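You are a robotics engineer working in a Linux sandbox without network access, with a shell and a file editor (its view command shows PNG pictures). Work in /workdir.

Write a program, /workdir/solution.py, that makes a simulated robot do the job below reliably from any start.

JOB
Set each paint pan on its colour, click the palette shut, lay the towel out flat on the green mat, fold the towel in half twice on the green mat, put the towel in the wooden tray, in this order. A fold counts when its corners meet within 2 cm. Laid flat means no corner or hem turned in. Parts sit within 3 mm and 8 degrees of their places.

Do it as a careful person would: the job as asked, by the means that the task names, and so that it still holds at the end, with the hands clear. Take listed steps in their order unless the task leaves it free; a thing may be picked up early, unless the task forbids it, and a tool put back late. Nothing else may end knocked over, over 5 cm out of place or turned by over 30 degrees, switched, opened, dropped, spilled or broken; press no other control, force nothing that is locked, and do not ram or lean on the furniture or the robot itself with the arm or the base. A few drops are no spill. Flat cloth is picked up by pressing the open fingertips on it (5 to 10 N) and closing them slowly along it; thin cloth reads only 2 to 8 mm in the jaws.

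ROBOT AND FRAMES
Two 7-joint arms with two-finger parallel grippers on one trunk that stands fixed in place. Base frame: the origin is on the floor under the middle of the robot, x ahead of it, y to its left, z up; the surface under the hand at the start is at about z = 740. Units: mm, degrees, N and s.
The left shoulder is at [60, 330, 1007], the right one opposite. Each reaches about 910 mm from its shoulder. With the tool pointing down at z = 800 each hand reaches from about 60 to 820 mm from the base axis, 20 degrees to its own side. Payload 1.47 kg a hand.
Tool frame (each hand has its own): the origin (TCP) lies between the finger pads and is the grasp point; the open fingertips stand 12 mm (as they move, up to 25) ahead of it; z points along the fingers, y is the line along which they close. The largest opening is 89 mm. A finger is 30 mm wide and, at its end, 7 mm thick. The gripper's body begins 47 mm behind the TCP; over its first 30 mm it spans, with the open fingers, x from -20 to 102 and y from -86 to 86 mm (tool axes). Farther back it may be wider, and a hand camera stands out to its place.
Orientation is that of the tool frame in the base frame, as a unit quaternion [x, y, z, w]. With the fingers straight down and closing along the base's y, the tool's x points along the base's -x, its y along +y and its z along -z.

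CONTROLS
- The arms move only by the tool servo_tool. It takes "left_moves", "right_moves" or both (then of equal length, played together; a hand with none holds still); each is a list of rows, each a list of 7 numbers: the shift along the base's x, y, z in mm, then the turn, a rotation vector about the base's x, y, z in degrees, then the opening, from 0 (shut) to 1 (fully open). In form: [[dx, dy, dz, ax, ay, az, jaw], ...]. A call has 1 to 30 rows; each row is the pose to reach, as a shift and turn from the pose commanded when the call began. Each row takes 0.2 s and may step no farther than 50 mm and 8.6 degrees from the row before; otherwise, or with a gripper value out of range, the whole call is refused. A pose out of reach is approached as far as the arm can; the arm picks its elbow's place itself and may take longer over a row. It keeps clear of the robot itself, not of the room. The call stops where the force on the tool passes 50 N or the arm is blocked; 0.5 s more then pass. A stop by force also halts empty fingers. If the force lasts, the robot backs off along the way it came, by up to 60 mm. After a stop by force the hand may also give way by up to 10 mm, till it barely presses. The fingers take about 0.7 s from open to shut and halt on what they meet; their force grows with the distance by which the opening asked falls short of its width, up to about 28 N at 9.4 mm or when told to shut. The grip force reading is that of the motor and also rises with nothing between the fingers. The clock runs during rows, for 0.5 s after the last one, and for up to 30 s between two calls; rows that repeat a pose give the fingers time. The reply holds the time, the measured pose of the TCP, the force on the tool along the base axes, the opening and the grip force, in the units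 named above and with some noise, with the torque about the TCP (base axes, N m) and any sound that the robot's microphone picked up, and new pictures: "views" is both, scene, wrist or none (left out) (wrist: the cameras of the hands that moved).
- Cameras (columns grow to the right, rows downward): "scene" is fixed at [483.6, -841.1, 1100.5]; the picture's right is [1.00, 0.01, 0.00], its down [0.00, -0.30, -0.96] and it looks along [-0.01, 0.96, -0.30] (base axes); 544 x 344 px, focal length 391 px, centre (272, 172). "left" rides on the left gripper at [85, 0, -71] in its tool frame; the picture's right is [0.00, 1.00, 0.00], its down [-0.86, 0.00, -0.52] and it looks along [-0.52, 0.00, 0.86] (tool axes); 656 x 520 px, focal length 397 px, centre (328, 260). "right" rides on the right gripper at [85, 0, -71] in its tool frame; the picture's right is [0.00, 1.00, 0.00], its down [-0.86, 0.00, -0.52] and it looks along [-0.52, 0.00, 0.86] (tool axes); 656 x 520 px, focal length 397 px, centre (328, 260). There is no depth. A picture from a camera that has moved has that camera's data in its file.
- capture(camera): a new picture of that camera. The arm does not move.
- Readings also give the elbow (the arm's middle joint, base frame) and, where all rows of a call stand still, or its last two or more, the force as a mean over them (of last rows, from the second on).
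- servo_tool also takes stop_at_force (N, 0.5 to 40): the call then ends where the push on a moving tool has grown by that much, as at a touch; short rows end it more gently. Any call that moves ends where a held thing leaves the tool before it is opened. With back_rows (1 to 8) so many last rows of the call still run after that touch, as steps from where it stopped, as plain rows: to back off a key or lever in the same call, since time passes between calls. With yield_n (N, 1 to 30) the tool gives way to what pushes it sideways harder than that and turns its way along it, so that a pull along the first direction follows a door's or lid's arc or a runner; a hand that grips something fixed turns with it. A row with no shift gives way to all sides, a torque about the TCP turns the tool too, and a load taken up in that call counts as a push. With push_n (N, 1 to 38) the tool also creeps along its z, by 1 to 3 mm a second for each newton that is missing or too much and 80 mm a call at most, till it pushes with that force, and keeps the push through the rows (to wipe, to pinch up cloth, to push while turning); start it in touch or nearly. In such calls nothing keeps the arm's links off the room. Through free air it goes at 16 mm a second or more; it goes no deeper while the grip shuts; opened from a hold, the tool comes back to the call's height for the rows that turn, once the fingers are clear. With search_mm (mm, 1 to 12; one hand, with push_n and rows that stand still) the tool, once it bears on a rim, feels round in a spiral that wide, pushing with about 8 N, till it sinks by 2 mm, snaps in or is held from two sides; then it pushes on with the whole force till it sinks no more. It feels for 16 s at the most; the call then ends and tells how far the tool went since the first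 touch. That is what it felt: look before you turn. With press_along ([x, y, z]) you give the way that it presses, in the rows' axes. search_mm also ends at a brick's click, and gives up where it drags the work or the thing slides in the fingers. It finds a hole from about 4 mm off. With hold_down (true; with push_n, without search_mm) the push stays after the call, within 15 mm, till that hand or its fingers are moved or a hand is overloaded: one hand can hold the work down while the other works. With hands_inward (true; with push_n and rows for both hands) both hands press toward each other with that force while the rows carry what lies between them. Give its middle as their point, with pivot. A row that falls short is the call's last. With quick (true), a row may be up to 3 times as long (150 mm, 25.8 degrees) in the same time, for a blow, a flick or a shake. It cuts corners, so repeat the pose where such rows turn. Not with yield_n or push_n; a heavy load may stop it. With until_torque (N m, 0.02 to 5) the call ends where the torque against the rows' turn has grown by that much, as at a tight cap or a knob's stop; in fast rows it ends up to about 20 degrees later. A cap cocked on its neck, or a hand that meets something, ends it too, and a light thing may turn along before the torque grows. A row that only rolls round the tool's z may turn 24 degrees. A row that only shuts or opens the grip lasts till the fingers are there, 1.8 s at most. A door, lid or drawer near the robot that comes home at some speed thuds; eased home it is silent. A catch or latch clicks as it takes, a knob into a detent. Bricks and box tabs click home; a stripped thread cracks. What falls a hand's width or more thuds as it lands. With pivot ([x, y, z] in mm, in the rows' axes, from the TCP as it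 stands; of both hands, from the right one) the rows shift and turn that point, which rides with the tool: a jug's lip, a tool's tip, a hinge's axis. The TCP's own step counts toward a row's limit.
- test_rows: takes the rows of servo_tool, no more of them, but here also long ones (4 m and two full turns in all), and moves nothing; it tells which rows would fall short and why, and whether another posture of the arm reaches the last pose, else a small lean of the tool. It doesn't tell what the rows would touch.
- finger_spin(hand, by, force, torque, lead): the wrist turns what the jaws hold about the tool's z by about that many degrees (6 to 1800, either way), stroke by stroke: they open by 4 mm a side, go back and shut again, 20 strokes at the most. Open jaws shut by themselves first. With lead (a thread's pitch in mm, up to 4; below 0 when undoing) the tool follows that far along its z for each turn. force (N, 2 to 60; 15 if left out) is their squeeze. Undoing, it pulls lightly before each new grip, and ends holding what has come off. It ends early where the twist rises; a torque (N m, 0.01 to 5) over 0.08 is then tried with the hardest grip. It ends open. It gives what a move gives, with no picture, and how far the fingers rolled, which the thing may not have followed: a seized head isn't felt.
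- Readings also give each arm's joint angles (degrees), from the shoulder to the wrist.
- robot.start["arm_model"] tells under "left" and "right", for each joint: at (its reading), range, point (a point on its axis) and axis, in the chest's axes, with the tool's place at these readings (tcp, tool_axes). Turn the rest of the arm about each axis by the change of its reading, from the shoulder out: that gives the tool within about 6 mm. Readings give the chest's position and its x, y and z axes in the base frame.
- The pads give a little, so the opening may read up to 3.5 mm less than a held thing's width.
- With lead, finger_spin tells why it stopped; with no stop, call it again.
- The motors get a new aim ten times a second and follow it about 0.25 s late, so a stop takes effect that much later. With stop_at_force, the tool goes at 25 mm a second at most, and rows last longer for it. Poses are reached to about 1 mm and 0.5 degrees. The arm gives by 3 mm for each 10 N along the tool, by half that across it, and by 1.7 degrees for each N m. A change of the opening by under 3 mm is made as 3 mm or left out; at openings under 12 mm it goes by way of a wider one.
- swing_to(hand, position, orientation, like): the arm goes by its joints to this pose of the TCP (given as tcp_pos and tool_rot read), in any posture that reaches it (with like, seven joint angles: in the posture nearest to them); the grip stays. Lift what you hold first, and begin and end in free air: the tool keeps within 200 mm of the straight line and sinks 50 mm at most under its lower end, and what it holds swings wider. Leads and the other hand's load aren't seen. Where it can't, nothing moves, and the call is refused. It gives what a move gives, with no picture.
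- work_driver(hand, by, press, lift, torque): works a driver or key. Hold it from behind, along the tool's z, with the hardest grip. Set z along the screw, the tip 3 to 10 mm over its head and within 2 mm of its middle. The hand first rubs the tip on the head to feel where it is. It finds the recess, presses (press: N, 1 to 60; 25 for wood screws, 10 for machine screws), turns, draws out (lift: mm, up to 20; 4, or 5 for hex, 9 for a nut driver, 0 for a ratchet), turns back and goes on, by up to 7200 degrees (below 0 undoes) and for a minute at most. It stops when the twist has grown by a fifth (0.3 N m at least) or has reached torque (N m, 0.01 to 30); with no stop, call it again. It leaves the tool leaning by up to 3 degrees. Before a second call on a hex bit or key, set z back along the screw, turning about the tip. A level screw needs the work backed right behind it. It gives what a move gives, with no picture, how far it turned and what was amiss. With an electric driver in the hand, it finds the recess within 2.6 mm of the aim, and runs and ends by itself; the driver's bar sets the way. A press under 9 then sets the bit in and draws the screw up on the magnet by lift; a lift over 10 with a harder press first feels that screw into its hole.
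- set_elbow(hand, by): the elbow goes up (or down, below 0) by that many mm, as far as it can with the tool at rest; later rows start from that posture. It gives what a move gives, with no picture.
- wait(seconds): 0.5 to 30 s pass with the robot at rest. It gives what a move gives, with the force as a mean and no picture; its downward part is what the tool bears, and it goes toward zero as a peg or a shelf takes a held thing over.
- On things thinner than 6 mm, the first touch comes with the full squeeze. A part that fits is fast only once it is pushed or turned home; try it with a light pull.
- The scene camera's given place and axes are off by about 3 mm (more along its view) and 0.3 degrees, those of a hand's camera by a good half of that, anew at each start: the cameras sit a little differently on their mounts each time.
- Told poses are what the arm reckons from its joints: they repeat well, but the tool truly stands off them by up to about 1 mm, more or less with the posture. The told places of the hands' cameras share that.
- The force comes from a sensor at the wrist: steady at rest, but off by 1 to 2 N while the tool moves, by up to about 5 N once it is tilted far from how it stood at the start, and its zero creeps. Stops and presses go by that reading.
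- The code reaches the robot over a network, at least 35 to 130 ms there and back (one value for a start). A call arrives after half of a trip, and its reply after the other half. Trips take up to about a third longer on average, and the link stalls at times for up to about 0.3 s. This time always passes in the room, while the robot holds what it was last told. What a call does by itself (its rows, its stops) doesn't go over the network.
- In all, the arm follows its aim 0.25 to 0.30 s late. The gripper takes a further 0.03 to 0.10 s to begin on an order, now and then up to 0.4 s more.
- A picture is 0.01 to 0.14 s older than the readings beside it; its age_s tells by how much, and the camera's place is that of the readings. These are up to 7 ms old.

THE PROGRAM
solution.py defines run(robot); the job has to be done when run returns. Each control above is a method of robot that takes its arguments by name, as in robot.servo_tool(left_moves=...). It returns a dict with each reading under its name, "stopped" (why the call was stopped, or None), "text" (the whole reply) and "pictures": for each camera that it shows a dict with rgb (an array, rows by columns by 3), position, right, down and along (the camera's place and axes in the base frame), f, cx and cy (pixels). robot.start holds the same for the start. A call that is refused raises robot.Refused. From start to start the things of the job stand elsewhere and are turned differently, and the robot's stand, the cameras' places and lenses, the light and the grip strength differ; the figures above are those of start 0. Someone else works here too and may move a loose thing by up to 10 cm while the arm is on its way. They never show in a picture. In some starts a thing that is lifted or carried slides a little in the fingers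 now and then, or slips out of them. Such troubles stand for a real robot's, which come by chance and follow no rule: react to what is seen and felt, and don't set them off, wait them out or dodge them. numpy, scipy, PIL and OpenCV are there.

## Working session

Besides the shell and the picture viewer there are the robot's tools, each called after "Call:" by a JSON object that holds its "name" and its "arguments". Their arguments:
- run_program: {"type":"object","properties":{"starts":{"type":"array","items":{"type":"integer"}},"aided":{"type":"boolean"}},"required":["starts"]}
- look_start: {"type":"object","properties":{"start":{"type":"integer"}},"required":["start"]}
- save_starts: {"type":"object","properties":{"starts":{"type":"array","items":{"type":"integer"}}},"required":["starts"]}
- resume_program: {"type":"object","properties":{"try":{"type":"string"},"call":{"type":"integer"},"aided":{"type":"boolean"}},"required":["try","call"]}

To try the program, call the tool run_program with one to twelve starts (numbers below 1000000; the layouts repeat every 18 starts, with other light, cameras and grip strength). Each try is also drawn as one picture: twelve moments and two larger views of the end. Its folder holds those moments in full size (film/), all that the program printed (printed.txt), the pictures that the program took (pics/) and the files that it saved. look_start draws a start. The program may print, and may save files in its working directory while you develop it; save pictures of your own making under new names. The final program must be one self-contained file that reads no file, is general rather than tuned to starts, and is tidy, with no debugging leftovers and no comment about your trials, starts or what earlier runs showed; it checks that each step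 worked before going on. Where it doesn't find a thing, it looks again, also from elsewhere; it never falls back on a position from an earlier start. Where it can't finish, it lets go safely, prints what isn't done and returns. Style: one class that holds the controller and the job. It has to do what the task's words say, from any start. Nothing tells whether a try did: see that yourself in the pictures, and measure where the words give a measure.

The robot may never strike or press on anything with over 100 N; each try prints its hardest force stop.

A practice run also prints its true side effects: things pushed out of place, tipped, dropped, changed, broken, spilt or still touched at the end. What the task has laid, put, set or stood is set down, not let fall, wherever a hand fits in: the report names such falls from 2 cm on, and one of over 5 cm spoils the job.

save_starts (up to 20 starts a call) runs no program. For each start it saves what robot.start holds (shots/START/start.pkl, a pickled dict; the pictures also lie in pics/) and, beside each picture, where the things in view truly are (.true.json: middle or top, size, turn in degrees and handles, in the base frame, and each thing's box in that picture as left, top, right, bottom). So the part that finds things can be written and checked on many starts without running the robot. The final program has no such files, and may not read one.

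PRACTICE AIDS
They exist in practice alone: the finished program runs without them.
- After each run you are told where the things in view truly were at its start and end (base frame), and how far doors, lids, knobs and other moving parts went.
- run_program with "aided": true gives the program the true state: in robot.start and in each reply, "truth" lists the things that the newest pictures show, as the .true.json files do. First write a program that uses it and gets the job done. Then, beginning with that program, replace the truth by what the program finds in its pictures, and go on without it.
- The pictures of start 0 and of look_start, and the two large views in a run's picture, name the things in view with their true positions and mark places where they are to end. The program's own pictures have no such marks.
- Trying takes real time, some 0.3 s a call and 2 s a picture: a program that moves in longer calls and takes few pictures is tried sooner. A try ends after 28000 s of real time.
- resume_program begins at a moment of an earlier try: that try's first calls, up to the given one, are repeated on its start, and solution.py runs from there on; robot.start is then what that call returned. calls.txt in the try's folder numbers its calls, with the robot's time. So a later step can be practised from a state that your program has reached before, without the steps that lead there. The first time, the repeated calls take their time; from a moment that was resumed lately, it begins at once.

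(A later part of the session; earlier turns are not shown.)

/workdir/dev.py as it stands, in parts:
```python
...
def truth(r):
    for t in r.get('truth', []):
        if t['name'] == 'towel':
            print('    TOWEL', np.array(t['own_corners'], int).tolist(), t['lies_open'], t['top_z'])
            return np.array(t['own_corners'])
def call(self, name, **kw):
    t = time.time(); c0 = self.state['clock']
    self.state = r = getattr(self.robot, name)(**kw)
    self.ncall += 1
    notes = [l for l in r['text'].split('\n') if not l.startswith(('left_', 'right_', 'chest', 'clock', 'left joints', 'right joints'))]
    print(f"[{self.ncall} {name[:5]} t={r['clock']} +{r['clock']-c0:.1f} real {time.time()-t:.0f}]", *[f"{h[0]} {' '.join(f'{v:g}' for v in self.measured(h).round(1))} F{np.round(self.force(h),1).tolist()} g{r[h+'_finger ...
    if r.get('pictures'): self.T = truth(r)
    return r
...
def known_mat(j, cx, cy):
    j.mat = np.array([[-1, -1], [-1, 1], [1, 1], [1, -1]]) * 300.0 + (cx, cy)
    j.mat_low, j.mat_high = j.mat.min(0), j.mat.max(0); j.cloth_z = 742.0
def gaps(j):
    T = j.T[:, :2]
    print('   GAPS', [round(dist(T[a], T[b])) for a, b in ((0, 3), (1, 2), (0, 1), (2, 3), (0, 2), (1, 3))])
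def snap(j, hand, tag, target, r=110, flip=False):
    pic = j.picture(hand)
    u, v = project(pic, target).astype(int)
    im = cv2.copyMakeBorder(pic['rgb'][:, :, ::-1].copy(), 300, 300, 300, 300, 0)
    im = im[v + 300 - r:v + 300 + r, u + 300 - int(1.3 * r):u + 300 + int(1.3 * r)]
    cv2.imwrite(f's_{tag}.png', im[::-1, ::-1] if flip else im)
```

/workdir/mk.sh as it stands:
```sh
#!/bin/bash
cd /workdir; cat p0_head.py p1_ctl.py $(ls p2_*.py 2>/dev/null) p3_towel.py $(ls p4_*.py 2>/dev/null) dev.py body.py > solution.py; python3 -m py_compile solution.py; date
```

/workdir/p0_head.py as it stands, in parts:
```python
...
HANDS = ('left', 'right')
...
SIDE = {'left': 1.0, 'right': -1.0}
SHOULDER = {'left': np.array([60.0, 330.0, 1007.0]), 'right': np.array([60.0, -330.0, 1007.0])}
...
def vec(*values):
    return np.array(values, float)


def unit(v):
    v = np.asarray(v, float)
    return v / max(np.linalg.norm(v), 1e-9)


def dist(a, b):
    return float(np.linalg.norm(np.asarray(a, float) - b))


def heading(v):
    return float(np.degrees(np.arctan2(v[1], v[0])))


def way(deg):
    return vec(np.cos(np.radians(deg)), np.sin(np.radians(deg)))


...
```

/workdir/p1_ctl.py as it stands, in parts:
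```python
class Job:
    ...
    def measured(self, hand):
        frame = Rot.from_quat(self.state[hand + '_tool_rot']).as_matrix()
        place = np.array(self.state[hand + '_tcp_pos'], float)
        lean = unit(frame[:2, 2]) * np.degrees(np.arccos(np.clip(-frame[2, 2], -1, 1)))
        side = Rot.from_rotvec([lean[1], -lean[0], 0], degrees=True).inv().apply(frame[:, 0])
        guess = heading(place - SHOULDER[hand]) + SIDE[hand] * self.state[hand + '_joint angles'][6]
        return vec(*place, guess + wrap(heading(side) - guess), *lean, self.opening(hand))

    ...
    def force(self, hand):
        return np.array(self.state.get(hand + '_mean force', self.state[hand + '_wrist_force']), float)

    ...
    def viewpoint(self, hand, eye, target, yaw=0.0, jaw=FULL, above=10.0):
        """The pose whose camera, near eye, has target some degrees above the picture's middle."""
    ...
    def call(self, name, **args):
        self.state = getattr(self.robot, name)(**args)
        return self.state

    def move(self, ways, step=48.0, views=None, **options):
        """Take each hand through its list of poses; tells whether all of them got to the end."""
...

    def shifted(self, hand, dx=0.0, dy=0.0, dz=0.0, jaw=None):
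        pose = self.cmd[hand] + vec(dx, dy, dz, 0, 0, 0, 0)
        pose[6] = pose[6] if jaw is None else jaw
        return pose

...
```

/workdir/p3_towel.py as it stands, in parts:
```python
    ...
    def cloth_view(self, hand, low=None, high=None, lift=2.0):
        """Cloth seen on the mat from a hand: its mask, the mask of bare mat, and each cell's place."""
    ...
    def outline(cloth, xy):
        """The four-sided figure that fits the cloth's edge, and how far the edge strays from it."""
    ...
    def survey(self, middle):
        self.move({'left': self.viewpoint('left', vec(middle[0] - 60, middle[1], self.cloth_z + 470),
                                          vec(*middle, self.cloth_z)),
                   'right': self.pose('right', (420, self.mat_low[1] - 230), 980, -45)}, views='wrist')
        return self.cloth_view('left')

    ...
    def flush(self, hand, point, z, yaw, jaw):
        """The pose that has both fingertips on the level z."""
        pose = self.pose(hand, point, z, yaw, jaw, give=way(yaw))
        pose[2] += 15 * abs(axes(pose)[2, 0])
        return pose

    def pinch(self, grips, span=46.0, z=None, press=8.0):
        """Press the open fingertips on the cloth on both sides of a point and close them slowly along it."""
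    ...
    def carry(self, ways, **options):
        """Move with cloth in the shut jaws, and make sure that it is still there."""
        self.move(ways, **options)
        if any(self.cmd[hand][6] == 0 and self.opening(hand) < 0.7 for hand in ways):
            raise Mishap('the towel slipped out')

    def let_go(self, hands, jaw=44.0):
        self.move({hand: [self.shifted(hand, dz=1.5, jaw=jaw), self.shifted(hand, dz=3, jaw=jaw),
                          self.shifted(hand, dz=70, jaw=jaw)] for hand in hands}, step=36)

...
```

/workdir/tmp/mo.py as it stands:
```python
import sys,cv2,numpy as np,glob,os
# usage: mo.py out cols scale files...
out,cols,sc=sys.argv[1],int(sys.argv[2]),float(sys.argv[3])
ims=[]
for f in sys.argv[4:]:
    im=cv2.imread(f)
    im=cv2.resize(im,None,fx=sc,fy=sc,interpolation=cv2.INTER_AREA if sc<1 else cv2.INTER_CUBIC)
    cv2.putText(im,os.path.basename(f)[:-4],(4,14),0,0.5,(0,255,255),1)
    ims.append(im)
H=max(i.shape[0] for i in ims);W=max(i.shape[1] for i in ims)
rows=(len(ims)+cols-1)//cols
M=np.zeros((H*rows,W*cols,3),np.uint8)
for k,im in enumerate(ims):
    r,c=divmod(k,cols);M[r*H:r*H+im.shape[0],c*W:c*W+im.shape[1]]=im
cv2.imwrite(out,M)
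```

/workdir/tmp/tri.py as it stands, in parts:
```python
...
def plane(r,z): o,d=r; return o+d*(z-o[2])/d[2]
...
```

View /workdir/tmp/a.png

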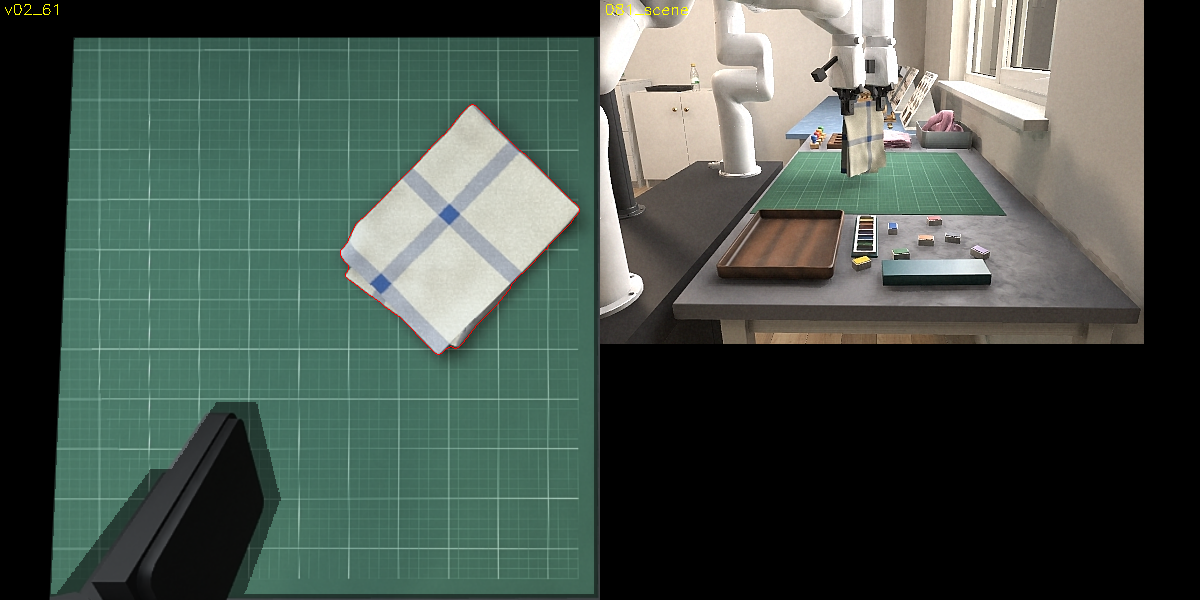

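```bash
cd /workdir && grep -a "servo" runs/024*/printed.txt | sed -n 2,4p | cut -c1-200; python3 - <<'E'
s=open('dev.py').read()
s=s.replace(""" g{r[h+'_finger_force']}" for h""",""" g{r[h+'_finger_force']:.0f} q{[int(r[h+'_joint angles'][i]) for i in (0,1,2,6)]}".replace(', ',',') for h""")
open('dev.py','w').write(s)
E
cat > body.py <<'E'
def halves(j, q):
    order = np.argsort(q @ way(45))
    return q[order[:2]].mean(0), q[order[2:]].mean(0)

def rep(j, tag, u, n):
    print('   UN', tag, (j.T[:, :2] @ u).round().tolist(), (j.T[:, :2] @ n).round().tolist(), j.T[:, 2].tolist())

def fold2(j, S, E, press=6):
    n = unit(E - S); a = heading(n); u = way(a + 90)
    G = {'left': E - 16 * n, 'right': S + 14 * n}
    Y = {'left': a, 'right': a - 180}
    rep(j, 'start', u, n)
    j.move({'left': j.flush('left', E + 30 * n, 840, a, 84), 'right': j.flush('right', S - 40 * n, 840, a - 180, 84)})
    level = {h: 742.0 for h in HANDS}
    pose = lambda k, jaw, h=0, rub=0: j.flush(k, G[k] + rub * n, level[k] + h, Y[k], jaw)
    j.move({k: [pose(k, 84, 50), pose(k, 84, 14), pose(k, 84, 5)] + [pose(k, 84)] * 3 for k in HANDS}, step=[48] + [30] * 5)
    for k in HANDS:
        level[k] -= np.clip(0.3 * (press - j.force(k)[2]), -6, 6)
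    for tag, js, h in (('a', (84, 75, 66, 57, 57), 0), ('b', (48, 39, 30, 30), 1), ('c', (22, 14, 14), 2), ('d', (0, 0, 0), 2)):
        j.move({k: [pose(k, jw, h, 0.6 * (-1) ** i) for i, jw in enumerate(js)] for k in HANDS}, views='wrist')
        rep(j, tag, u, n)
        snap(j, 'left', tag, vec(*G['left'], 760), 110)
    P = lambda s, h: {k: j.flush(k, G[k] + s * u + SIDE[k] * n * 1.0, 742 + h, Y[k], 0) for k in HANDS}
    def go(ps, **kw):
        j.carry({h: [p[h] for p in ps] for h in HANDS}, views='scene', **kw)
        rep(j, 'go', u, n)
    go([P(0, 100), P(60, 185), P(60, 185), P(60, 185)], step=30)
    go([P(20, 150), P(-70, 135)], step=25)
    go([P(-130, 100), P(-180, 55), P(-205, 14)], step=25)
    j.move({h: [j.shifted(h, jaw=30), j.shifted(h, jaw=30), j.shifted(h, dz=70, jaw=30)] for h in HANDS}, step=36)

def run(robot):
    j = Job(robot)
    known_mat(j, 490, 305); j.ncall = 53
    j.T = truth(robot.start)
    q, st = j.outline(*j.cloth_view('left')[::2]); print(q.round(), st)
    fold2(j, *halves(j, q))
    j.move({'right': j.pose('right', (500, -200), 950)})
    cloth, bare, xy = j.survey((540, 160)); gaps(j)
E
./mk.sh
```

```text
[2 servo t=181.6 +1.3 real 1] l 525.5 342.1 805.9 43.8 0.2 0.2 85.6 F[0.1, -0.1, 0.0] g0.1 r 436.2 255.9 806.1 -136.3 0.1 0.1 84.4 F[0.3, -0.2, 0.2] g0.1
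[3 servo t=183.9 +2.3 real 7] l 526.7 341.4 758.7 43.9 0.3 0.2 83.2 F[-0.4, 0.3, 5.9] g2.5 r 435.9 256.9 757.9 -136.3 0.1 0.1 84.4 F[-0.1, 0.4, 2.2] g0.5
[4 servo t=186.2 +2.3 real 15] l 527.2 342.4 769.6 43.8 0.2 0.2 13.2 F[-1.6, 0.2, 8.1] g20.8 r 436.1 255.9 768.6 -136.3 0.1 0.3 5.2 F[0.0, 0.3, 6.6] g9.0
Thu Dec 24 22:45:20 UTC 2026
```

Call:
{"name": "resume_program", "arguments": {"try": "027_start0", "call": 53, "aided": true}}

```text
start 0: the program ran to its end; ended at 162 s after 12 calls; force stops 0; side effects: none; picture: runs/030_start0/film.png
truly, at the start (base frame, mm): pocket palette middle [465.0, -110.0, 745.0], turned -90.0 degrees; paint pan middle [521.0, -86.0, 747.0], turned -2.0 degrees; paint pan middle [461.0, -230.0, 747.0], turned 122.0 degrees; paint pan middle [640.0, -126.0, 747.0], turned -105.0 degrees; paint pan middle [531.0, -196.0, 747.0], turned -78.0 degrees; paint pan middle [614.0, -45.0, 747.0], turned 100.0 degrees; paint pan middle [585.0, -139.0, 747.0], turned -96.0 degrees; paint pan middle [679.0, -187.0, 747.0], turned -143.0 degrees; palette lid middle [585.0, -259.0, 750.0], turned -178.0 degrees; towel middle [754.0, -119.0, 758.0], its own corners [[761.0, -69.0, 754.0], [821.0, -216.0, 741.0], [757.0, -147.0, 772.0], [662.0, -9.0, 741.0]], 26% lying open; green mat top [490.0, 305.0, 742.0], turned 90.0 degrees; cloth tray top [318.0, -150.0, 745.0], turned -90.0 degrees; wooden tray middle [318.0, -150.0, 752.0], turned -90.0 degrees
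truly, at the end (base frame, mm): pocket palette middle [465.0, -110.0, 745.0], turned -90.0 degrees; paint pan middle [521.0, -86.0, 747.0], turned -2.0 degrees; paint pan middle [461.0, -230.0, 747.0], turned 122.0 degrees; paint pan middle [640.0, -126.0, 747.0], turned -105.0 degrees; paint pan middle [531.0, -196.0, 747.0], turned -78.0 degrees; paint pan middle [614.0, -45.0, 747.0], turned 100.0 degrees; paint pan middle [585.0, -139.0, 747.0], turned -96.0 degrees; paint pan middle [679.0, -187.0, 747.0], turned -143.0 degrees; palette lid middle [585.0, -259.0, 750.0], turned -178.0 degrees; towel middle [581.0, 124.0, 747.0], its own corners [[565.0, 242.0, 745.0], [572.0, 230.0, 743.0], [541.0, 232.0, 743.0], [565.0, 225.0, 752.0]], 26% lying open; green mat top [490.0, 305.0, 742.0], turned 90.0 degrees; cloth tray top [318.0, -150.0, 745.0], turned -90.0 degrees; wooden tray middle [318.0, -150.0, 752.0], turned -90.0 degrees
-25.0, -357.0, -361.0, -40.0] [566.0, 562.0, 559.0, 550.0] [743.0, 743.0, 743.0, 748.0]
[58 servo t=144.0 +1.3 real 8] l 520.2 264.2 769.7 45.9 0 -0.4 16 F[-0.7,0.2,3.2] g4 q[2,18,5,55] r 438.4 179.3 769.3 -134.2 -0.2 -0.2 14 F[0.2,0.0,2.7] g1 q[74,49,-28,172]
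    TOWEL [[411, 384, 743], [642, 156, 743], [643, 150, 743], [412, 362, 748]] 0.43 774.0
   UN c [-28.0, -352.0, -357.0, -44.0] [562.0, 559.0, 555.0, 547.0] [743.0, 743.0, 743.0, 748.0]
[59 servo t=146.3 +2.3 real 16] l 521.3 263.3 771.5 45.8 0.2 -0.2 4.4 F[-0.5,-1.0,6.4] g28 q[2,18,5,56] r 438.4 179.1 768.9 -134.2 0 -0.1 4 F[0.8,-0.1,2.9] g28 q[74,49,-28,173]
    TOWEL [[418, 384, 743], [641, 154, 743], [642, 148, 743], [416, 363, 748]] 0.43 777.0
   UN d [-33.0, -353.0, -358.0, -46.0] [567.0, 557.0, 553.0, 550.0] [743.0, 743.0, 743.0, 748.0]
[60 servo t=149.9 +3.6 real 24] l 477.6 306 951.7 45.9 0.1 -0.3 4 F[-1.4,-0.8,0.6] g28 q[-105,23,114,67] r 394.4 220.7 951.9 -134.1 -0.4 0.1 4 F[0.8,1.3,0.3] g28 q[88,47,-52,175]
    TOWEL [[491, 312, 768], [504, 280, 768], [478, 280, 748], [476, 308, 772]] 0.06 957.0
   UN go [-135.0, -167.0, -148.0, -127.0] [566.0, 552.0, 534.0, 552.0] [768.0, 768.0, 748.0, 772.0]
[61 servo t=152.1 +2.2 real 12] l 570.5 215.3 901.7 45.9 0.1 -0.3 4 F[-1.3,-0.8,-0.4] g28 q[-42,26,61,76] r 487.9 129.3 901.7 -134.2 -0.4 0.1 4 F[0.8,1.1,-0.2] g28 q[81,46,-52,161]
    TOWEL [[534, 274, 743], [542, 255, 743], [511, 259, 743], [531, 260, 753]] 0.12 907.0
   UN go [-193.0, -211.0, -186.0, -200.0] [568.0, 560.0, 542.0, 556.0] [743.0, 743.0, 743.0, 753.0]
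[62 servo t=154.3 +2.2 real 14] l 668.3 121.3 782.4 45.9 0.1 -0.3 4 F[-0.9,-1.0,3.2] g28 q[-10,55,43,85] r 585.1 36 781 -134.2 -0.4 0.1 4 F[0.6,0.5,0.6] g27 q[66,57,-47,146]
    TOWEL [[565, 242, 745], [572, 230, 743], [541, 232, 743], [565, 226, 753]] 0.23 788.0
   UN go [-237.0, -250.0, -227.0, -248.0] [567.0, 563.0, 543.0, 556.0] [745.0, 743.0, 743.0, 753.0]
[63 servo t=156.3 +2.0 real 8] l 668.1 122 850.4 45.9 0.2 -0.3 30 F[-0.1,0.1,0.4] g0 q[-12,50,47,84] r 584.6 35.6 850.2 -134.1 -0.3 0.1 30 F[-0.4,0.5,0.3] g0 q[67,51,-49,148]
[64 servo t=158.2 +1.9 real 2] r 500.3 -199 974.2 -134.2 -0.1 0.3 30 F[0.1,0.0,0.2] g0 q[112,13,-100,138]
[65 servo t=161.4 +3.2 real 5] l 437.6 159.9 1109.2 -0.4 28.1 -0.3 88.4 F[-0.4,-0.3,-0.7] g0 q[-95,42,143,60] r 420.2 -224.3 1005 -45 0.1 -0 30 F[-0.2,0.1,0.2] g0 q[146,27,-137,44]
    TOWEL [[565, 242, 745], [572, 230, 743], [541, 232, 743], [565, 225, 752]] 0.26 760.0
   GAPS [17, 31, 14, 25, 26, 9]
```

```bash
cd /workdir && grep -av "TOWEL" runs/030*/printed.txt | head -19 | tail -15 | cut -c1-220; python3 tmp/mo.py tmp/a.png 4 1.3 runs/030*/s_*.png
```

```text
   UN start [6.0, -386.0, -389.0, -11.0] [564.0, 558.0, 556.0, 547.0] [743.0, 743.0, 743.0, 748.0]
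[54 servo t=136.8 +4.0 real 4] l 552.2 296.6 854.4 45.6 0.2 -0.1 85.6 F[-0.2,-0.1,-0.2] g0 q[-1,12,5,50] r 400.5 140 853.9 -133.9 -0.5 -0.1 83.6 F[-0.3,0.0,0.0] g0 q[81,32,-33,174]
[55 servo t=139.6 +2.8 real 8] l 520.7 264.1 759.5 45.8 0.3 -0 80.4 F[-0.4,0.2,4.8] g9 q[2,20,5,56] r 438.2 179.5 758 -134 -0.3 0 84 F[-0.6,-0.2,3.6] g1 q[73,50,-27,172]
[56 servo t=141.2 +1.6 real 9] l 521.3 263.7 765.9 45.8 0.3 -0 57.6 F[-0.5,0.5,6.1] g2 q[2,19,5,56] r 439.2 180.1 765.4 -133.9 -0.1 0.3 57.6 F[-0.5,-0.8,5.0] g2 q[73,50,-27,172]
   UN a [-11.0, -371.0, -375.0, -27.0] [568.0, 562.0, 559.0, 553.0] [743.0, 743.0, 743.0, 748.0]
[57 servo t=142.7 +1.5 real 9] l 521.1 263.6 769.2 45.9 0.4 0 29.6 F[0.0,1.0,4.5] g1 q[2,18,5,56] r 438.9 179.2 769 -134.1 0.1 0.2 29.2 F[0.7,0.4,2.8] g0 q[74,49,-28,172]
   UN b [-25.0, -357.0, -361.0, -40.0] [566.0, 562.0, 559.0, 550.0] [743.0, 743.0, 743.0, 748.0]
[58 servo t=144.0 +1.3 real 8] l 520.2 264.2 769.7 45.9 0 -0.4 16 F[-0.7,0.2,3.2] g4 q[2,18,5,55] r 438.4 179.3 769.3 -134.2 -0.2 -0.2 14 F[0.2,0.0,2.7] g1 q[74,49,-28,172]
   UN c [-28.0, -352.0, -357.0, -44.0] [562.0, 559.0, 555.0, 547.0] [743.0, 743.0, 743.0, 748.0]
[59 servo t=146.3 +2.3 real 16] l 521.3 263.3 771.5 45.8 0.2 -0.2 4.4 F[-0.5,-1.0,6.4] g28 q[2,18,5,56] r 438.4 179.1 768.9 -134.2 0 -0.1 4 F[0.8,-0.1,2.9] g28 q[74,49,-28,173]
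   UN d [-33.0, -353.0, -358.0, -46.0] [567.0, 557.0, 553.0, 550.0] [743.0, 743.0, 743.0, 748.0]
[60 servo t=149.9 +3.6 real 24] l 477.6 306 951.7 45.9 0.1 -0.3 4 F[-1.4,-0.8,0.6] g28 q[-105,23,114,67] r 394.4 220.7 951.9 -134.1 -0.4 0.1 4 F[0.8,1.3,0.3] g28 q[88,47,-52,175]
   UN go [-135.0, -167.0, -148.0, -127.0] [566.0, 552.0, 534.0, 552.0] [768.0, 768.0, 748.0, 772.0]
[61 servo t=152.1 +2.2 real 12] l 570.5 215.3 901.7 45.9 0.1 -0.3 4 F[-1.3,-0.8,-0.4] g28 q[-42,26,61,76] r 487.9 129.3 901.7 -134.2 -0.4 0.1 4 F[0.8,1.1,-0.2] g28 q[81,46,-52,161]
   UN go [-193.0, -211.0, -186.0, -200.0] [568.0, 560.0, 542.0, 556.0] [743.0, 743.0, 743.0, 753.0]
```

View /workdir/tmp/a.png

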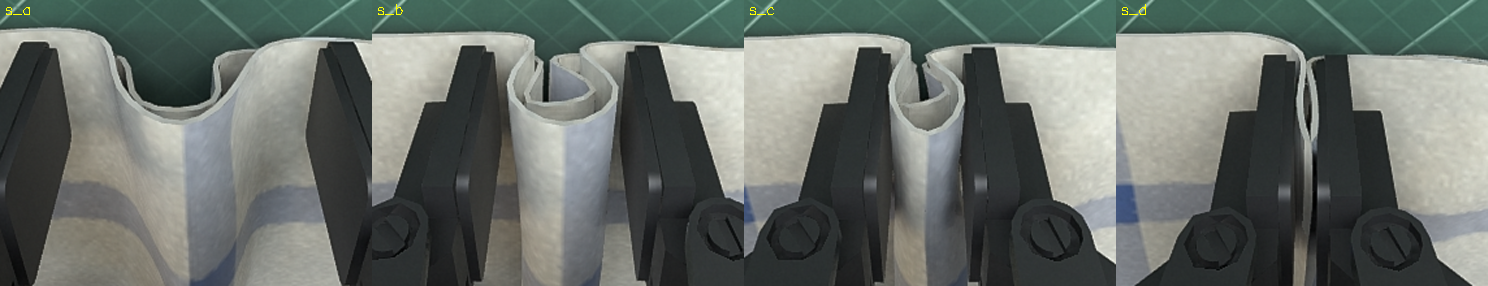

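```bash
cd /workdir && cp body.py tmp/body030.py && cat > body.py <<'E'
def run(robot):
    j = Job(robot)
    known_mat(j, 490, 305); j.ncall = 53
    T = j.T = truth(robot.start)
    def look(hand, tgt, off, yaw, tag, r=110):
        tgt = np.array(tgt, float)
        j.move({hand: j.viewpoint(hand, tgt + off, tgt, yaw)}, views='wrist')
        snap(j, hand, tag, tgt, r)
    look('left', (T[0] + T[3]) / 2, vec(-10, 130, 95), 95, 'a')
    look('left', (T[0] + T[3]) / 2, vec(110, 70, 95), 35, 'b')
    look('left', (T[1] + T[2]) / 2 + (-30, 30, 0), vec(100, 90, 95), 45, 'c')
    j.move({'left': j.pose('left', (400, 400), 950, 0)})
    for hand in HANDS:
        pose = j.cmd[hand]
        az = heading(pose[:2] - SHOULDER[hand][:2])
        q = j.state[hand + '_joint angles']
        print(q)
        j.call('swing_to', hand=hand, position=j.state[hand + '_tcp_pos'], orientation=j.state[hand + '_tool_rot'], like=[az, 0, 0, 110, 0, 70, q[6]])
        print(j.state[hand + '_joint angles'])
    for p in ((600, 0, 850), (380, -250, 950), (600, -300, 850), (300, 0, 900), (600, 0, 850), (300, -330, 900), (650, -100, 850)):
        j.move({'right': j.pose('right', p[:2], p[2], 0)})
E
./mk.sh
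```

```text
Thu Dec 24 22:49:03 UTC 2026
```

Call:
{"name": "resume_program", "arguments": {"try": "027_start0", "call": 53, "aided": true}}

```text
start 0: the program ran to its end; ended at 169 s after 13 calls; force stops 0; side effects: none; picture: runs/031_start0/film.png
truly, at the start (base frame, mm): pocket palette middle [465.0, -110.0, 745.0], turned -90.0 degrees; paint pan middle [521.0, -86.0, 747.0], turned -2.0 degrees; paint pan middle [461.0, -230.0, 747.0], turned 122.0 degrees; paint pan middle [640.0, -126.0, 747.0], turned -105.0 degrees; paint pan middle [531.0, -196.0, 747.0], turned -78.0 degrees; paint pan middle [614.0, -45.0, 747.0], turned 100.0 degrees; paint pan middle [585.0, -139.0, 747.0], turned -96.0 degrees; paint pan middle [679.0, -187.0, 747.0], turned -143.0 degrees; palette lid middle [585.0, -259.0, 750.0], turned -178.0 degrees; towel middle [754.0, -119.0, 758.0], its own corners [[761.0, -69.0, 754.0], [821.0, -216.0, 741.0], [757.0, -147.0, 772.0], [662.0, -9.0, 741.0]], 26% lying open; green mat top [490.0, 305.0, 742.0], turned 90.0 degrees; cloth tray top [318.0, -150.0, 745.0], turned -90.0 degrees; wooden tray middle [318.0, -150.0, 752.0], turned -90.0 degrees
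truly, at the end (base frame, mm): pocket palette middle [465.0, -110.0, 745.0], turned -90.0 degrees; paint pan middle [521.0, -86.0, 747.0], turned -2.0 degrees; paint pan middle [461.0, -230.0, 747.0], turned 122.0 degrees; paint pan middle [640.0, -126.0, 747.0], turned -105.0 degrees; paint pan middle [531.0, -196.0, 747.0], turned -78.0 degrees; paint pan middle [614.0, -45.0, 747.0], turned 100.0 degrees; paint pan middle [585.0, -139.0, 747.0], turned -96.0 degrees; paint pan middle [679.0, -187.0, 747.0], turned -143.0 degrees; palette lid middle [585.0, -259.0, 750.0], turned -178.0 degrees; towel middle [481.0, 221.0, 745.0], its own corners [[388.0, 409.0, 743.0], [666.0, 132.0, 743.0], [666.0, 128.0, 743.0], [389.0, 385.0, 748.0]], 51% lying open; green mat top [490.0, 305.0, 742.0], turned 90.0 degrees; cloth tray top [318.0, -150.0, 745.0], turned -90.0 degrees; wooden tray middle [318.0, -150.0, 752.0], turned -90.0 degrees; fabric stamp middle [242.0, 665.0, 766.0], turned -76.0 degrees; fabric stamp middle [242.0, 730.0, 766.0], turned -83.0 degrees; folded t-shirt middle [510.0, 762.0, 771.0], turned -89.0 degrees
    TOWEL [[388, 409, 743], [666, 132, 743], [666, 128, 743], [389, 385, 748]] 0.51 756.0
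[54 servo t=136.9 +4.1 real 5] l 387.5 417 826.7 95 2.3 -32.9 88.8 F[0.1,0.5,-1.0] g0 q[-3,1,-28,38]
    TOWEL [[388, 409, 743], [666, 132, 743], [666, 128, 743], [389, 385, 748]] 0.51 756.0
[55 servo t=140.2 +3.3 real 5] l 406.5 406.2 827.3 35 -28.4 -17 88.8 F[0.5,0.4,-0.3] g0 q[1,17,-19,9]
    TOWEL [[388, 409, 743], [666, 132, 743], [666, 128, 743], [389, 385, 748]] 0.51 756.0
[56 servo t=142.5 +2.3 real 3] l 649.8 173.6 824.9 44.8 -23.2 -22.5 88.8 F[0.3,0.1,-0.5] g0 q[8,56,-6,43]
    TOWEL [[388, 409, 743], [666, 132, 743], [666, 128, 743], [389, 385, 748]] 0.51 756.0
[57 servo t=145.5 +3.0 real 3] l 399.4 400.3 961.9 -0.2 0 -0 88.8 F[0.2,0.0,0.0] g0 q[7,-24,-17,-4]
[7.8, -24.8, -17.6, 140.7, -8.2, 63.3, -4.7]
[58 swing t=147.5 +2.0 real 3] l 399.6 400.7 962 -0.2 0 -0 88.8 F[-0.2,0.1,0.0] g0 q[-10,-23,-1,-11]
[-10.2, -23.6, -1.4, 140.8, -0.6, 62.8, -11.4]
[71.1, -29.5, -45.9, 129.1, -21.5, 73.8, 80.7]
[59 swing t=149.4 +1.9 real 2] r 420.4 -225.4 1004.8 -45.2 -0.1 -0.2 29.6 F[-0.1,0.3,0.1] g0 q[15,-19,0,61]
[15.6, -19.4, 0.7, 130.2, 0.0, 69.4, 61.4]
[60 servo t=152.4 +3.0 real 3] r 600.5 -0.6 875.9 -0.1 0.3 -0.3 29.6 F[0.0,0.1,0.0] g0 q[25,36,8,35]
[61 servo t=154.6 +2.2 real 2] r 379.4 -250.5 974.9 0 0.2 0 29.6 F[-0.3,0.0,0.3] g0 q[12,-28,1,13]
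[62 servo t=157.2 +2.6 real 3] r 600.9 -299.6 875.6 0 0 -0.2 29.6 F[-0.2,-0.1,0.0] g0 q[6,19,-3,2]
[63 servo t=160.5 +3.3 real 4] r 301.3 -0.2 924.6 -0.1 -0 -0.2 29.6 F[-0.1,0.1,0.2] g0 q[31,-9,21,50]
[64 servo t=163.3 +2.8 real 4] r 599.9 1 875.6 -0 0.1 -0.2 29.6 F[0.0,0.3,0.1] g0 q[23,37,11,36]
[65 servo t=166.1 +2.8 real 4] r 300.3 -328.6 924.9 -0.1 0.1 -0.1 29.6 F[0.0,0.1,0.3] g0 q[5,-47,-4,3]
[66 servo t=168.6 +2.5 real 3] r 650.1 -98.7 875.2 -0.1 -0.2 -0.3 29.6 F[-0.2,0.0,0.2] g0 q[17,37,5,23]
```

```bash
cd /workdir && python3 tmp/mo.py tmp/a.png 3 1.7 runs/031*/s_*.png
```

```text
(no output)
```

View /workdir/tmp/a.png

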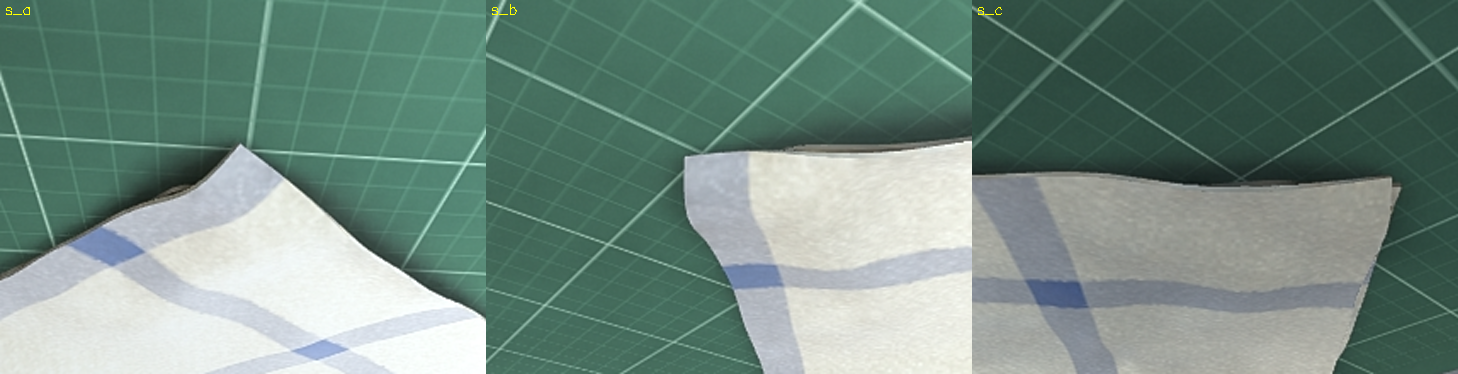

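```bash
cd /workdir && python3 - <<'E'
s=open('p1_ctl.py').read()
s=s.replace('''    def shifted(self''','''    def untwist(self, hand):
        """With the hand high in free air, bring the elbow back into the arm's plane."""
        joints = self.state[hand + '_joint angles']
        if abs(joints[2]) > 40:
            out = heading(self.cmd[hand][:2] - SHOULDER[hand][:2])
            try:
                self.call('swing_to', hand=hand, position=self.state[hand + '_tcp_pos'],
                          orientation=self.state[hand + '_tool_rot'], like=[out, 0, 0, 110, 0, 70, joints[6]])
            except self.robot.Refused:
                return
            self.cmd[hand][:6] = self.measured(hand)[:6]

    def shifted(self''')
open('p1_ctl.py','w').write(s)
E
cat >> dev.py <<'E'
def rep(j, tag, u, n):
    print('   UN', tag, (j.T[:, :2] @ u).round().astype(int).tolist(), (j.T[:, :2] @ n).round().astype(int).tolist(), j.T[:, 2].astype(int).tolist())
E
cat > body.py <<'E'
def halves(j, q):
    order = np.argsort(q @ way(45))
    return q[order[:2]].mean(0), q[order[2:]].mean(0)

def fold1(j, q, C, ang=135):
    R, L = (q[0] + q[1]) / 2, (q[2] + q[3]) / 2
    u = unit(L - R)
    R, L = R + 16 * u, L - 16 * u
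    a0 = heading(u)
    j.pinch({'right': (R, a0 - 180), 'left': (L, a0)})
    half = dist(R, L) / 2 + 1.5
    mid = (R + L) / 2
    def both(c, ang, h):
        u = way(ang)
        return {'right': j.pose('right', c - half * u, j.cloth_z + h, ang - 180), 'left': j.pose('left', c + half * u, j.cloth_z + h, ang)}
    n = way(ang - 90)
    S = C - 62 * n
    def go(P, ang, **kw):
        j.carry({h: [p[h] for p in P] for h in HANDS}, views='scene', **kw)
        rep(j, 'f1', way(ang), way(ang - 90))
    go([both(mid, a0, 60), both(mid, a0, 150), both(mid, a0, 150)], a0, step=24)
    go([both(S + 215 * n, ang, 150)] * 3, ang, step=30)
    go([both(S + 170 * n, ang, 115)], ang, step=20)
    go([both(S + 100 * n, ang, 95)], ang, step=20)
    go([both(S + 45 * n, ang, 55), both(S + 15 * n, ang, 15), both(S, ang, 6)], ang, step=20)
    j.let_go(HANDS, 30)

def fold2(j, S, E, press=6):
    n = unit(E - S); a = heading(n); u = way(a + 90)
    G = {'left': E - 16 * n, 'right': S + 14 * n}
    Y = {'left': a, 'right': a - 180}
    rep(j, 'start', u, n)
    j.move({'left': j.flush('left', E + 30 * n, 840, a, 84), 'right': j.flush('right', S - 40 * n, 840, a - 180, 84)})
    level = {h: 742.0 for h in HANDS}
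    pose = lambda k, jaw, h=0, rub=0: j.flush(k, G[k] + rub * n, level[k] + h, Y[k], jaw)
    j.move({k: [pose(k, 84, 50), pose(k, 84, 14), pose(k, 84, 5)] + [pose(k, 84)] * 3 for k in HANDS}, step=[48] + [30] * 5)
    for k in HANDS:
        level[k] -= np.clip(0.3 * (press - j.force(k)[2]), -6, 6)
    for tag, js, h in (('a', (84, 75, 66, 58, 51, 51), 0), ('b', (51, 40, 30, 30), 6), ('d', (20, 13, 0, 0, 0), 7)):
        j.move({k: [pose(k, jw, h, 0.6 * (-1) ** i) for i, jw in enumerate(js)] for k in HANDS}, views='wrist')
        rep(j, tag, u, n)
        snap(j, 'left', tag, vec(*G['left'], 760), 110)
    P = lambda s, h: {k: j.flush(k, G[k] + s * u + SIDE[k] * n * 1.0, 742 + h, Y[k], 0) for k in HANDS}
    def go(ps, **kw):
        j.carry({h: [p[h] for p in ps] for h in HANDS}, views='scene', **kw)
        rep(j, 'go', u, n)
    go([P(0, 100), P(60, 195), P(60, 195), P(60, 195)], step=30)
    go([P(20, 160), P(-70, 140)], step=25)
    go([P(-130, 100), P(-180, 55), P(-205, 14)], step=25)
    j.move({h: [j.shifted(h, jaw=30), j.shifted(h, jaw=30), j.shifted(h, dz=70, jaw=30)] for h in HANDS}, step=36)

def run(robot):
    j = Job(robot)
    known_mat(j, 490, 305); j.ncall = 48
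    j.T = truth(robot.start)
    q, st = j.outline(*j.cloth_view('left')[::2]); print(q.round(), st)
    for h in HANDS: j.untwist(h)
    fold1(j, q, vec(480, 220))
    cloth, bare, xy = j.survey((480, 220)); gaps(j)
    q, st = j.outline(cloth, xy)
    fold2(j, *halves(j, q))
    j.move({'right': j.pose('right', (500, -200), 950)})
    cloth, bare, xy = j.survey((540, 160)); gaps(j)
E
./mk.sh
```

```text
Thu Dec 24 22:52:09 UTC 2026
```

Call:
{"name": "resume_program", "arguments": {"try": "026_start0", "call": 48, "aided": true}}

```text
start 0: the program ran to its end; ended at 168 s after 21 calls; force stops 0; side effects: none; picture: runs/032_start0/film.png
truly, at the start (base frame, mm): pocket palette middle [465.0, -110.0, 745.0], turned -90.0 degrees; paint pan middle [521.0, -86.0, 747.0], turned -2.0 degrees; paint pan middle [461.0, -230.0, 747.0], turned 122.0 degrees; paint pan middle [640.0, -126.0, 747.0], turned -105.0 degrees; paint pan middle [531.0, -196.0, 747.0], turned -78.0 degrees; paint pan middle [614.0, -45.0, 747.0], turned 100.0 degrees; paint pan middle [585.0, -139.0, 747.0], turned -96.0 degrees; paint pan middle [679.0, -187.0, 747.0], turned -143.0 degrees; palette lid middle [585.0, -259.0, 750.0], turned -178.0 degrees; towel middle [754.0, -119.0, 758.0], its own corners [[761.0, -69.0, 754.0], [821.0, -216.0, 741.0], [757.0, -147.0, 772.0], [662.0, -9.0, 741.0]], 26% lying open; green mat top [490.0, 305.0, 742.0], turned 90.0 degrees; cloth tray top [318.0, -150.0, 745.0], turned -90.0 degrees; wooden tray middle [318.0, -150.0, 752.0], turned -90.0 degrees
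truly, at the end (base frame, mm): pocket palette middle [465.0, -110.0, 745.0], turned -90.0 degrees; paint pan middle [521.0, -86.0, 747.0], turned -2.0 degrees; paint pan middle [461.0, -230.0, 747.0], turned 122.0 degrees; paint pan middle [640.0, -126.0, 747.0], turned -105.0 degrees; paint pan middle [531.0, -196.0, 747.0], turned -78.0 degrees; paint pan middle [614.0, -45.0, 747.0], turned 100.0 degrees; paint pan middle [585.0, -139.0, 747.0], turned -96.0 degrees; paint pan middle [679.0, -187.0, 747.0], turned -143.0 degrees; palette lid middle [585.0, -259.0, 750.0], turned -178.0 degrees; towel middle [581.0, 125.0, 747.0], its own corners [[568.0, 241.0, 743.0], [571.0, 230.0, 744.0], [536.0, 235.0, 743.0], [571.0, 223.0, 752.0]], 27% lying open; green mat top [490.0, 305.0, 742.0], turned 90.0 degrees; cloth tray top [318.0, -150.0, 745.0], turned -90.0 degrees; wooden tray middle [318.0, -150.0, 752.0], turned -90.0 degrees
[657, 139, 743], [404, 376, 748]] 0.47 771.0
   UN a [-14, -372, -376, -30] [567, 558, 556, 551] [743, 744, 743, 748]
[62 servo t=149.6 +1.2 real 5] l 521 263.3 772 46.2 -0.2 -0.1 30.4 F[0.0,0.2,0.2] g0 q[2,18,5,56] r 438.1 177.8 772.2 -134.1 0.3 0.1 30.4 F[0.0,0.3,0.1] g0 q[73,48,-27,173] stopped in row 4 (left hand): the held thing left the tool; the commanded pose is now the measured one
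    TOWEL [[406, 396, 743], [653, 150, 744], [654, 146, 743], [406, 375, 748]] 0.47 773.0
   UN b [-17, -366, -369, -32] [567, 561, 559, 552] [743, 744, 743, 748]
[63 servo t=151.3 +1.7 real 9] l 520.7 264.2 774.7 46.2 -0.2 -0.1 7.6 F[-0.7,0.0,2.9] g4 q[2,18,5,56] r 438 177.7 772.8 -134.2 -0.1 0.3 4.4 F[0.0,0.5,1.2] g5 q[73,48,-27,173]
    TOWEL [[410, 386, 743], [642, 151, 744], [643, 147, 743], [410, 364, 748]] 0.44 780.0
   UN d [-27, -357, -361, -42] [562, 554, 552, 547] [743, 744, 743, 748]
[64 servo t=154.9 +3.6 real 19] l 477.7 305.5 961.5 46.3 -0 0.1 4 F[-2.0,-1.3,0.1] g28 q[-106,22,116,67] r 393.5 218.9 961.6 -134.1 0.1 0 4.4 F[1.2,1.4,0.5] g5 q[89,46,-53,175]
    TOWEL [[495, 310, 776], [506, 282, 776], [480, 278, 750], [480, 307, 783]] 0.06 967.0
   UN go [-141, -168, -152, -132] [567, 554, 533, 554] [776, 776, 750, 783]
[65 servo t=157.0 +2.1 real 11] l 572 214.8 906.4 46.2 -0 0.1 4 F[-1.9,-1.7,-0.4] g28 q[-41,26,62,77] r 487.2 128.8 905.8 -133.9 -0.2 0.2 4.4 F[1.1,2.2,0.2] g6 q[82,45,-53,161]
    TOWEL [[539, 274, 743], [540, 256, 743], [504, 263, 743], [537, 258, 754]] 0.12 913.0
   UN go [-198, -211, -180, -207] [571, 559, 539, 559] [743, 743, 743, 754]
[66 servo t=159.2 +2.2 real 12] l 669.7 121.3 782.2 46.3 0 0 4 F[-2.5,-1.7,4.1] g28 q[-10,56,44,86] r 584.7 34.9 781.3 -134 -0 0.1 4.8 F[3.1,2.4,1.0] g6 q[66,56,-47,145]
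    TOWEL [[568, 241, 743], [570, 230, 744], [536, 235, 743], [570, 224, 752]] 0.24 788.0
   UN go [-241, -250, -223, -255] [568, 561, 541, 557] [743, 744, 743, 752]
[67 servo t=161.9 +2.7 real 11] l 668.3 122.3 850.1 46.2 -0 0.1 30 F[0.1,-0.2,0.0] g0 q[-11,50,46,84] r 584.3 34.1 849.9 -134 0 0 29.6 F[-0.2,0.0,-0.2] g0 q[67,51,-50,148]
[68 servo t=164.6 +2.7 real 2] r 499.2 -199.4 974.6 -134 0 0 29.6 F[-0.1,-0.3,-0.2] g0 q[113,13,-102,139]
[69 servo t=168.4 +3.8 real 4] l 438.8 160.6 1109.3 -0.2 28.4 -0.1 88.4 F[-0.8,-0.4,-0.6] g0 q[-96,42,143,60] r 419.6 -225.6 1004 -44.9 0 -0 29.6 F[-0.5,0.2,0.1] g0 q[147,27,-138,44]
    TOWEL [[568, 241, 743], [571, 230, 744], [536, 235, 743], [571, 223, 752]] 0.27 762.0
   GAPS [18, 35, 11, 37, 33, 7]
```

```bash
cd /workdir && grep -a "UN\|GAPS" runs/032*/printed.txt | cut -c1-220; python3 tmp/mo.py tmp/a.png 4 1.3 runs/032*/s_*.png
```

```text
   UN f1 [426, 35, 32, 412] [522, 524, 512, 520] [762, 762, 759, 764]
   UN f1 [13, -378, -381, -1] [659, 670, 644, 657] [761, 768, 760, 763]
   UN f1 [11, -380, -382, 5] [646, 640, 636, 630] [745, 743, 743, 754]
   UN f1 [12, -378, -381, 4] [612, 608, 603, 591] [744, 743, 743, 753]
   UN f1 [14, -378, -381, -1] [564, 566, 564, 547] [743, 744, 743, 748]
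   GAPS [22, 4, 392, 380, 395, 377]
   UN start [4, -388, -391, -11] [563, 559, 557, 547] [743, 744, 743, 748]
   UN a [-14, -372, -376, -30] [567, 558, 556, 551] [743, 744, 743, 748]
   UN b [-17, -366, -369, -32] [567, 561, 559, 552] [743, 744, 743, 748]
   UN d [-27, -357, -361, -42] [562, 554, 552, 547] [743, 744, 743, 748]
   UN go [-141, -168, -152, -132] [567, 554, 533, 554] [776, 776, 750, 783]
   UN go [-198, -211, -180, -207] [571, 559, 539, 559] [743, 743, 743, 754]
   UN go [-241, -250, -223, -255] [568, 561, 541, 557] [743, 744, 743, 752]
   GAPS [18, 35, 11, 37, 33, 7]
```

View /workdir/tmp/a.png

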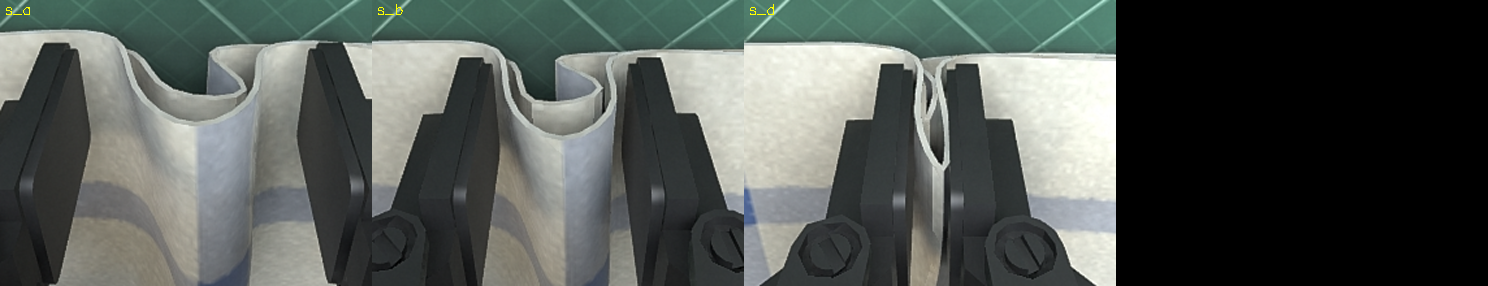

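```bash
cd /workdir && cp body.py tmp/body032.py && cat > body.py <<'E'
def run(robot):
    j = Job(robot)
    known_mat(j, 490, 305); j.ncall = 53
    j.T = truth(robot.start)
    q, st = j.outline(*j.cloth_view('left')[::2])
    order = np.argsort(q @ way(45)); S, E = q[order[:2]].mean(0), q[order[2:]].mean(0)
    n = unit(E - S); a = heading(n); u = way(a + 90)
    k = 'left'
    def trial(name, s, stages):
        G = E - 16 * n + s * u
        level = [742.0]
        pose = lambda jaw, h=0, rub=0: j.flush(k, G + rub * n, level[0] + h, a, jaw)
        rep(j, name, u, n)
        i = 0
        for span, press, end in stages:
            j.move({k: [pose(span, 30), pose(span, 5)] + [pose(span)] * 3}, step=[48] + [30] * 4)
            level[0] -= np.clip(0.3 * (press - j.force(k)[2]), -6, 6)
            js = list(np.linspace(span, end, 2 + int((span - end) / 9))) + [end]
            j.move({k: [pose(jw, 0, 0.6 * (-1) ** m) for m, jw in enumerate(js)]}, views='wrist')
            rep(j, name, u, n)
        snap(j, k, name + 'a', vec(*G, 760), 100)
        level[0] = 742.0
        if end > 20:
            j.move({k: [pose(end + 4, 5)]})
        j.move({k: [pose(jw, 5, 0.6 * (-1) ** m) for m, jw in enumerate([x for x in (56, 46, 36, 26) if x < end])] or [pose(end, 5)]}, views='wrist')
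        snap(j, k, name + 'b', vec(*G, 760), 100)
        j.move({k: [pose(jw, 5, 0.6 * (-1) ** m) for m, jw in enumerate((14, 0, 0, 0))] + [pose(0, 30)]}, views='wrist')
        rep(j, name, u, n)
        snap(j, k, name + 'c', vec(*G, 785), 100)
        j.move({k: [pose(0, 8), pose(40, 8), pose(84, 40)]})
    trial('A', 0, [(84, 6, 66)])
    trial('B', 120, [(46, 4, 36), (84, 6, 64)])
    trial('C', -110, [(84, 2, 40)])
E
./mk.sh
```

```text
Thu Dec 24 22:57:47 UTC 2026
```

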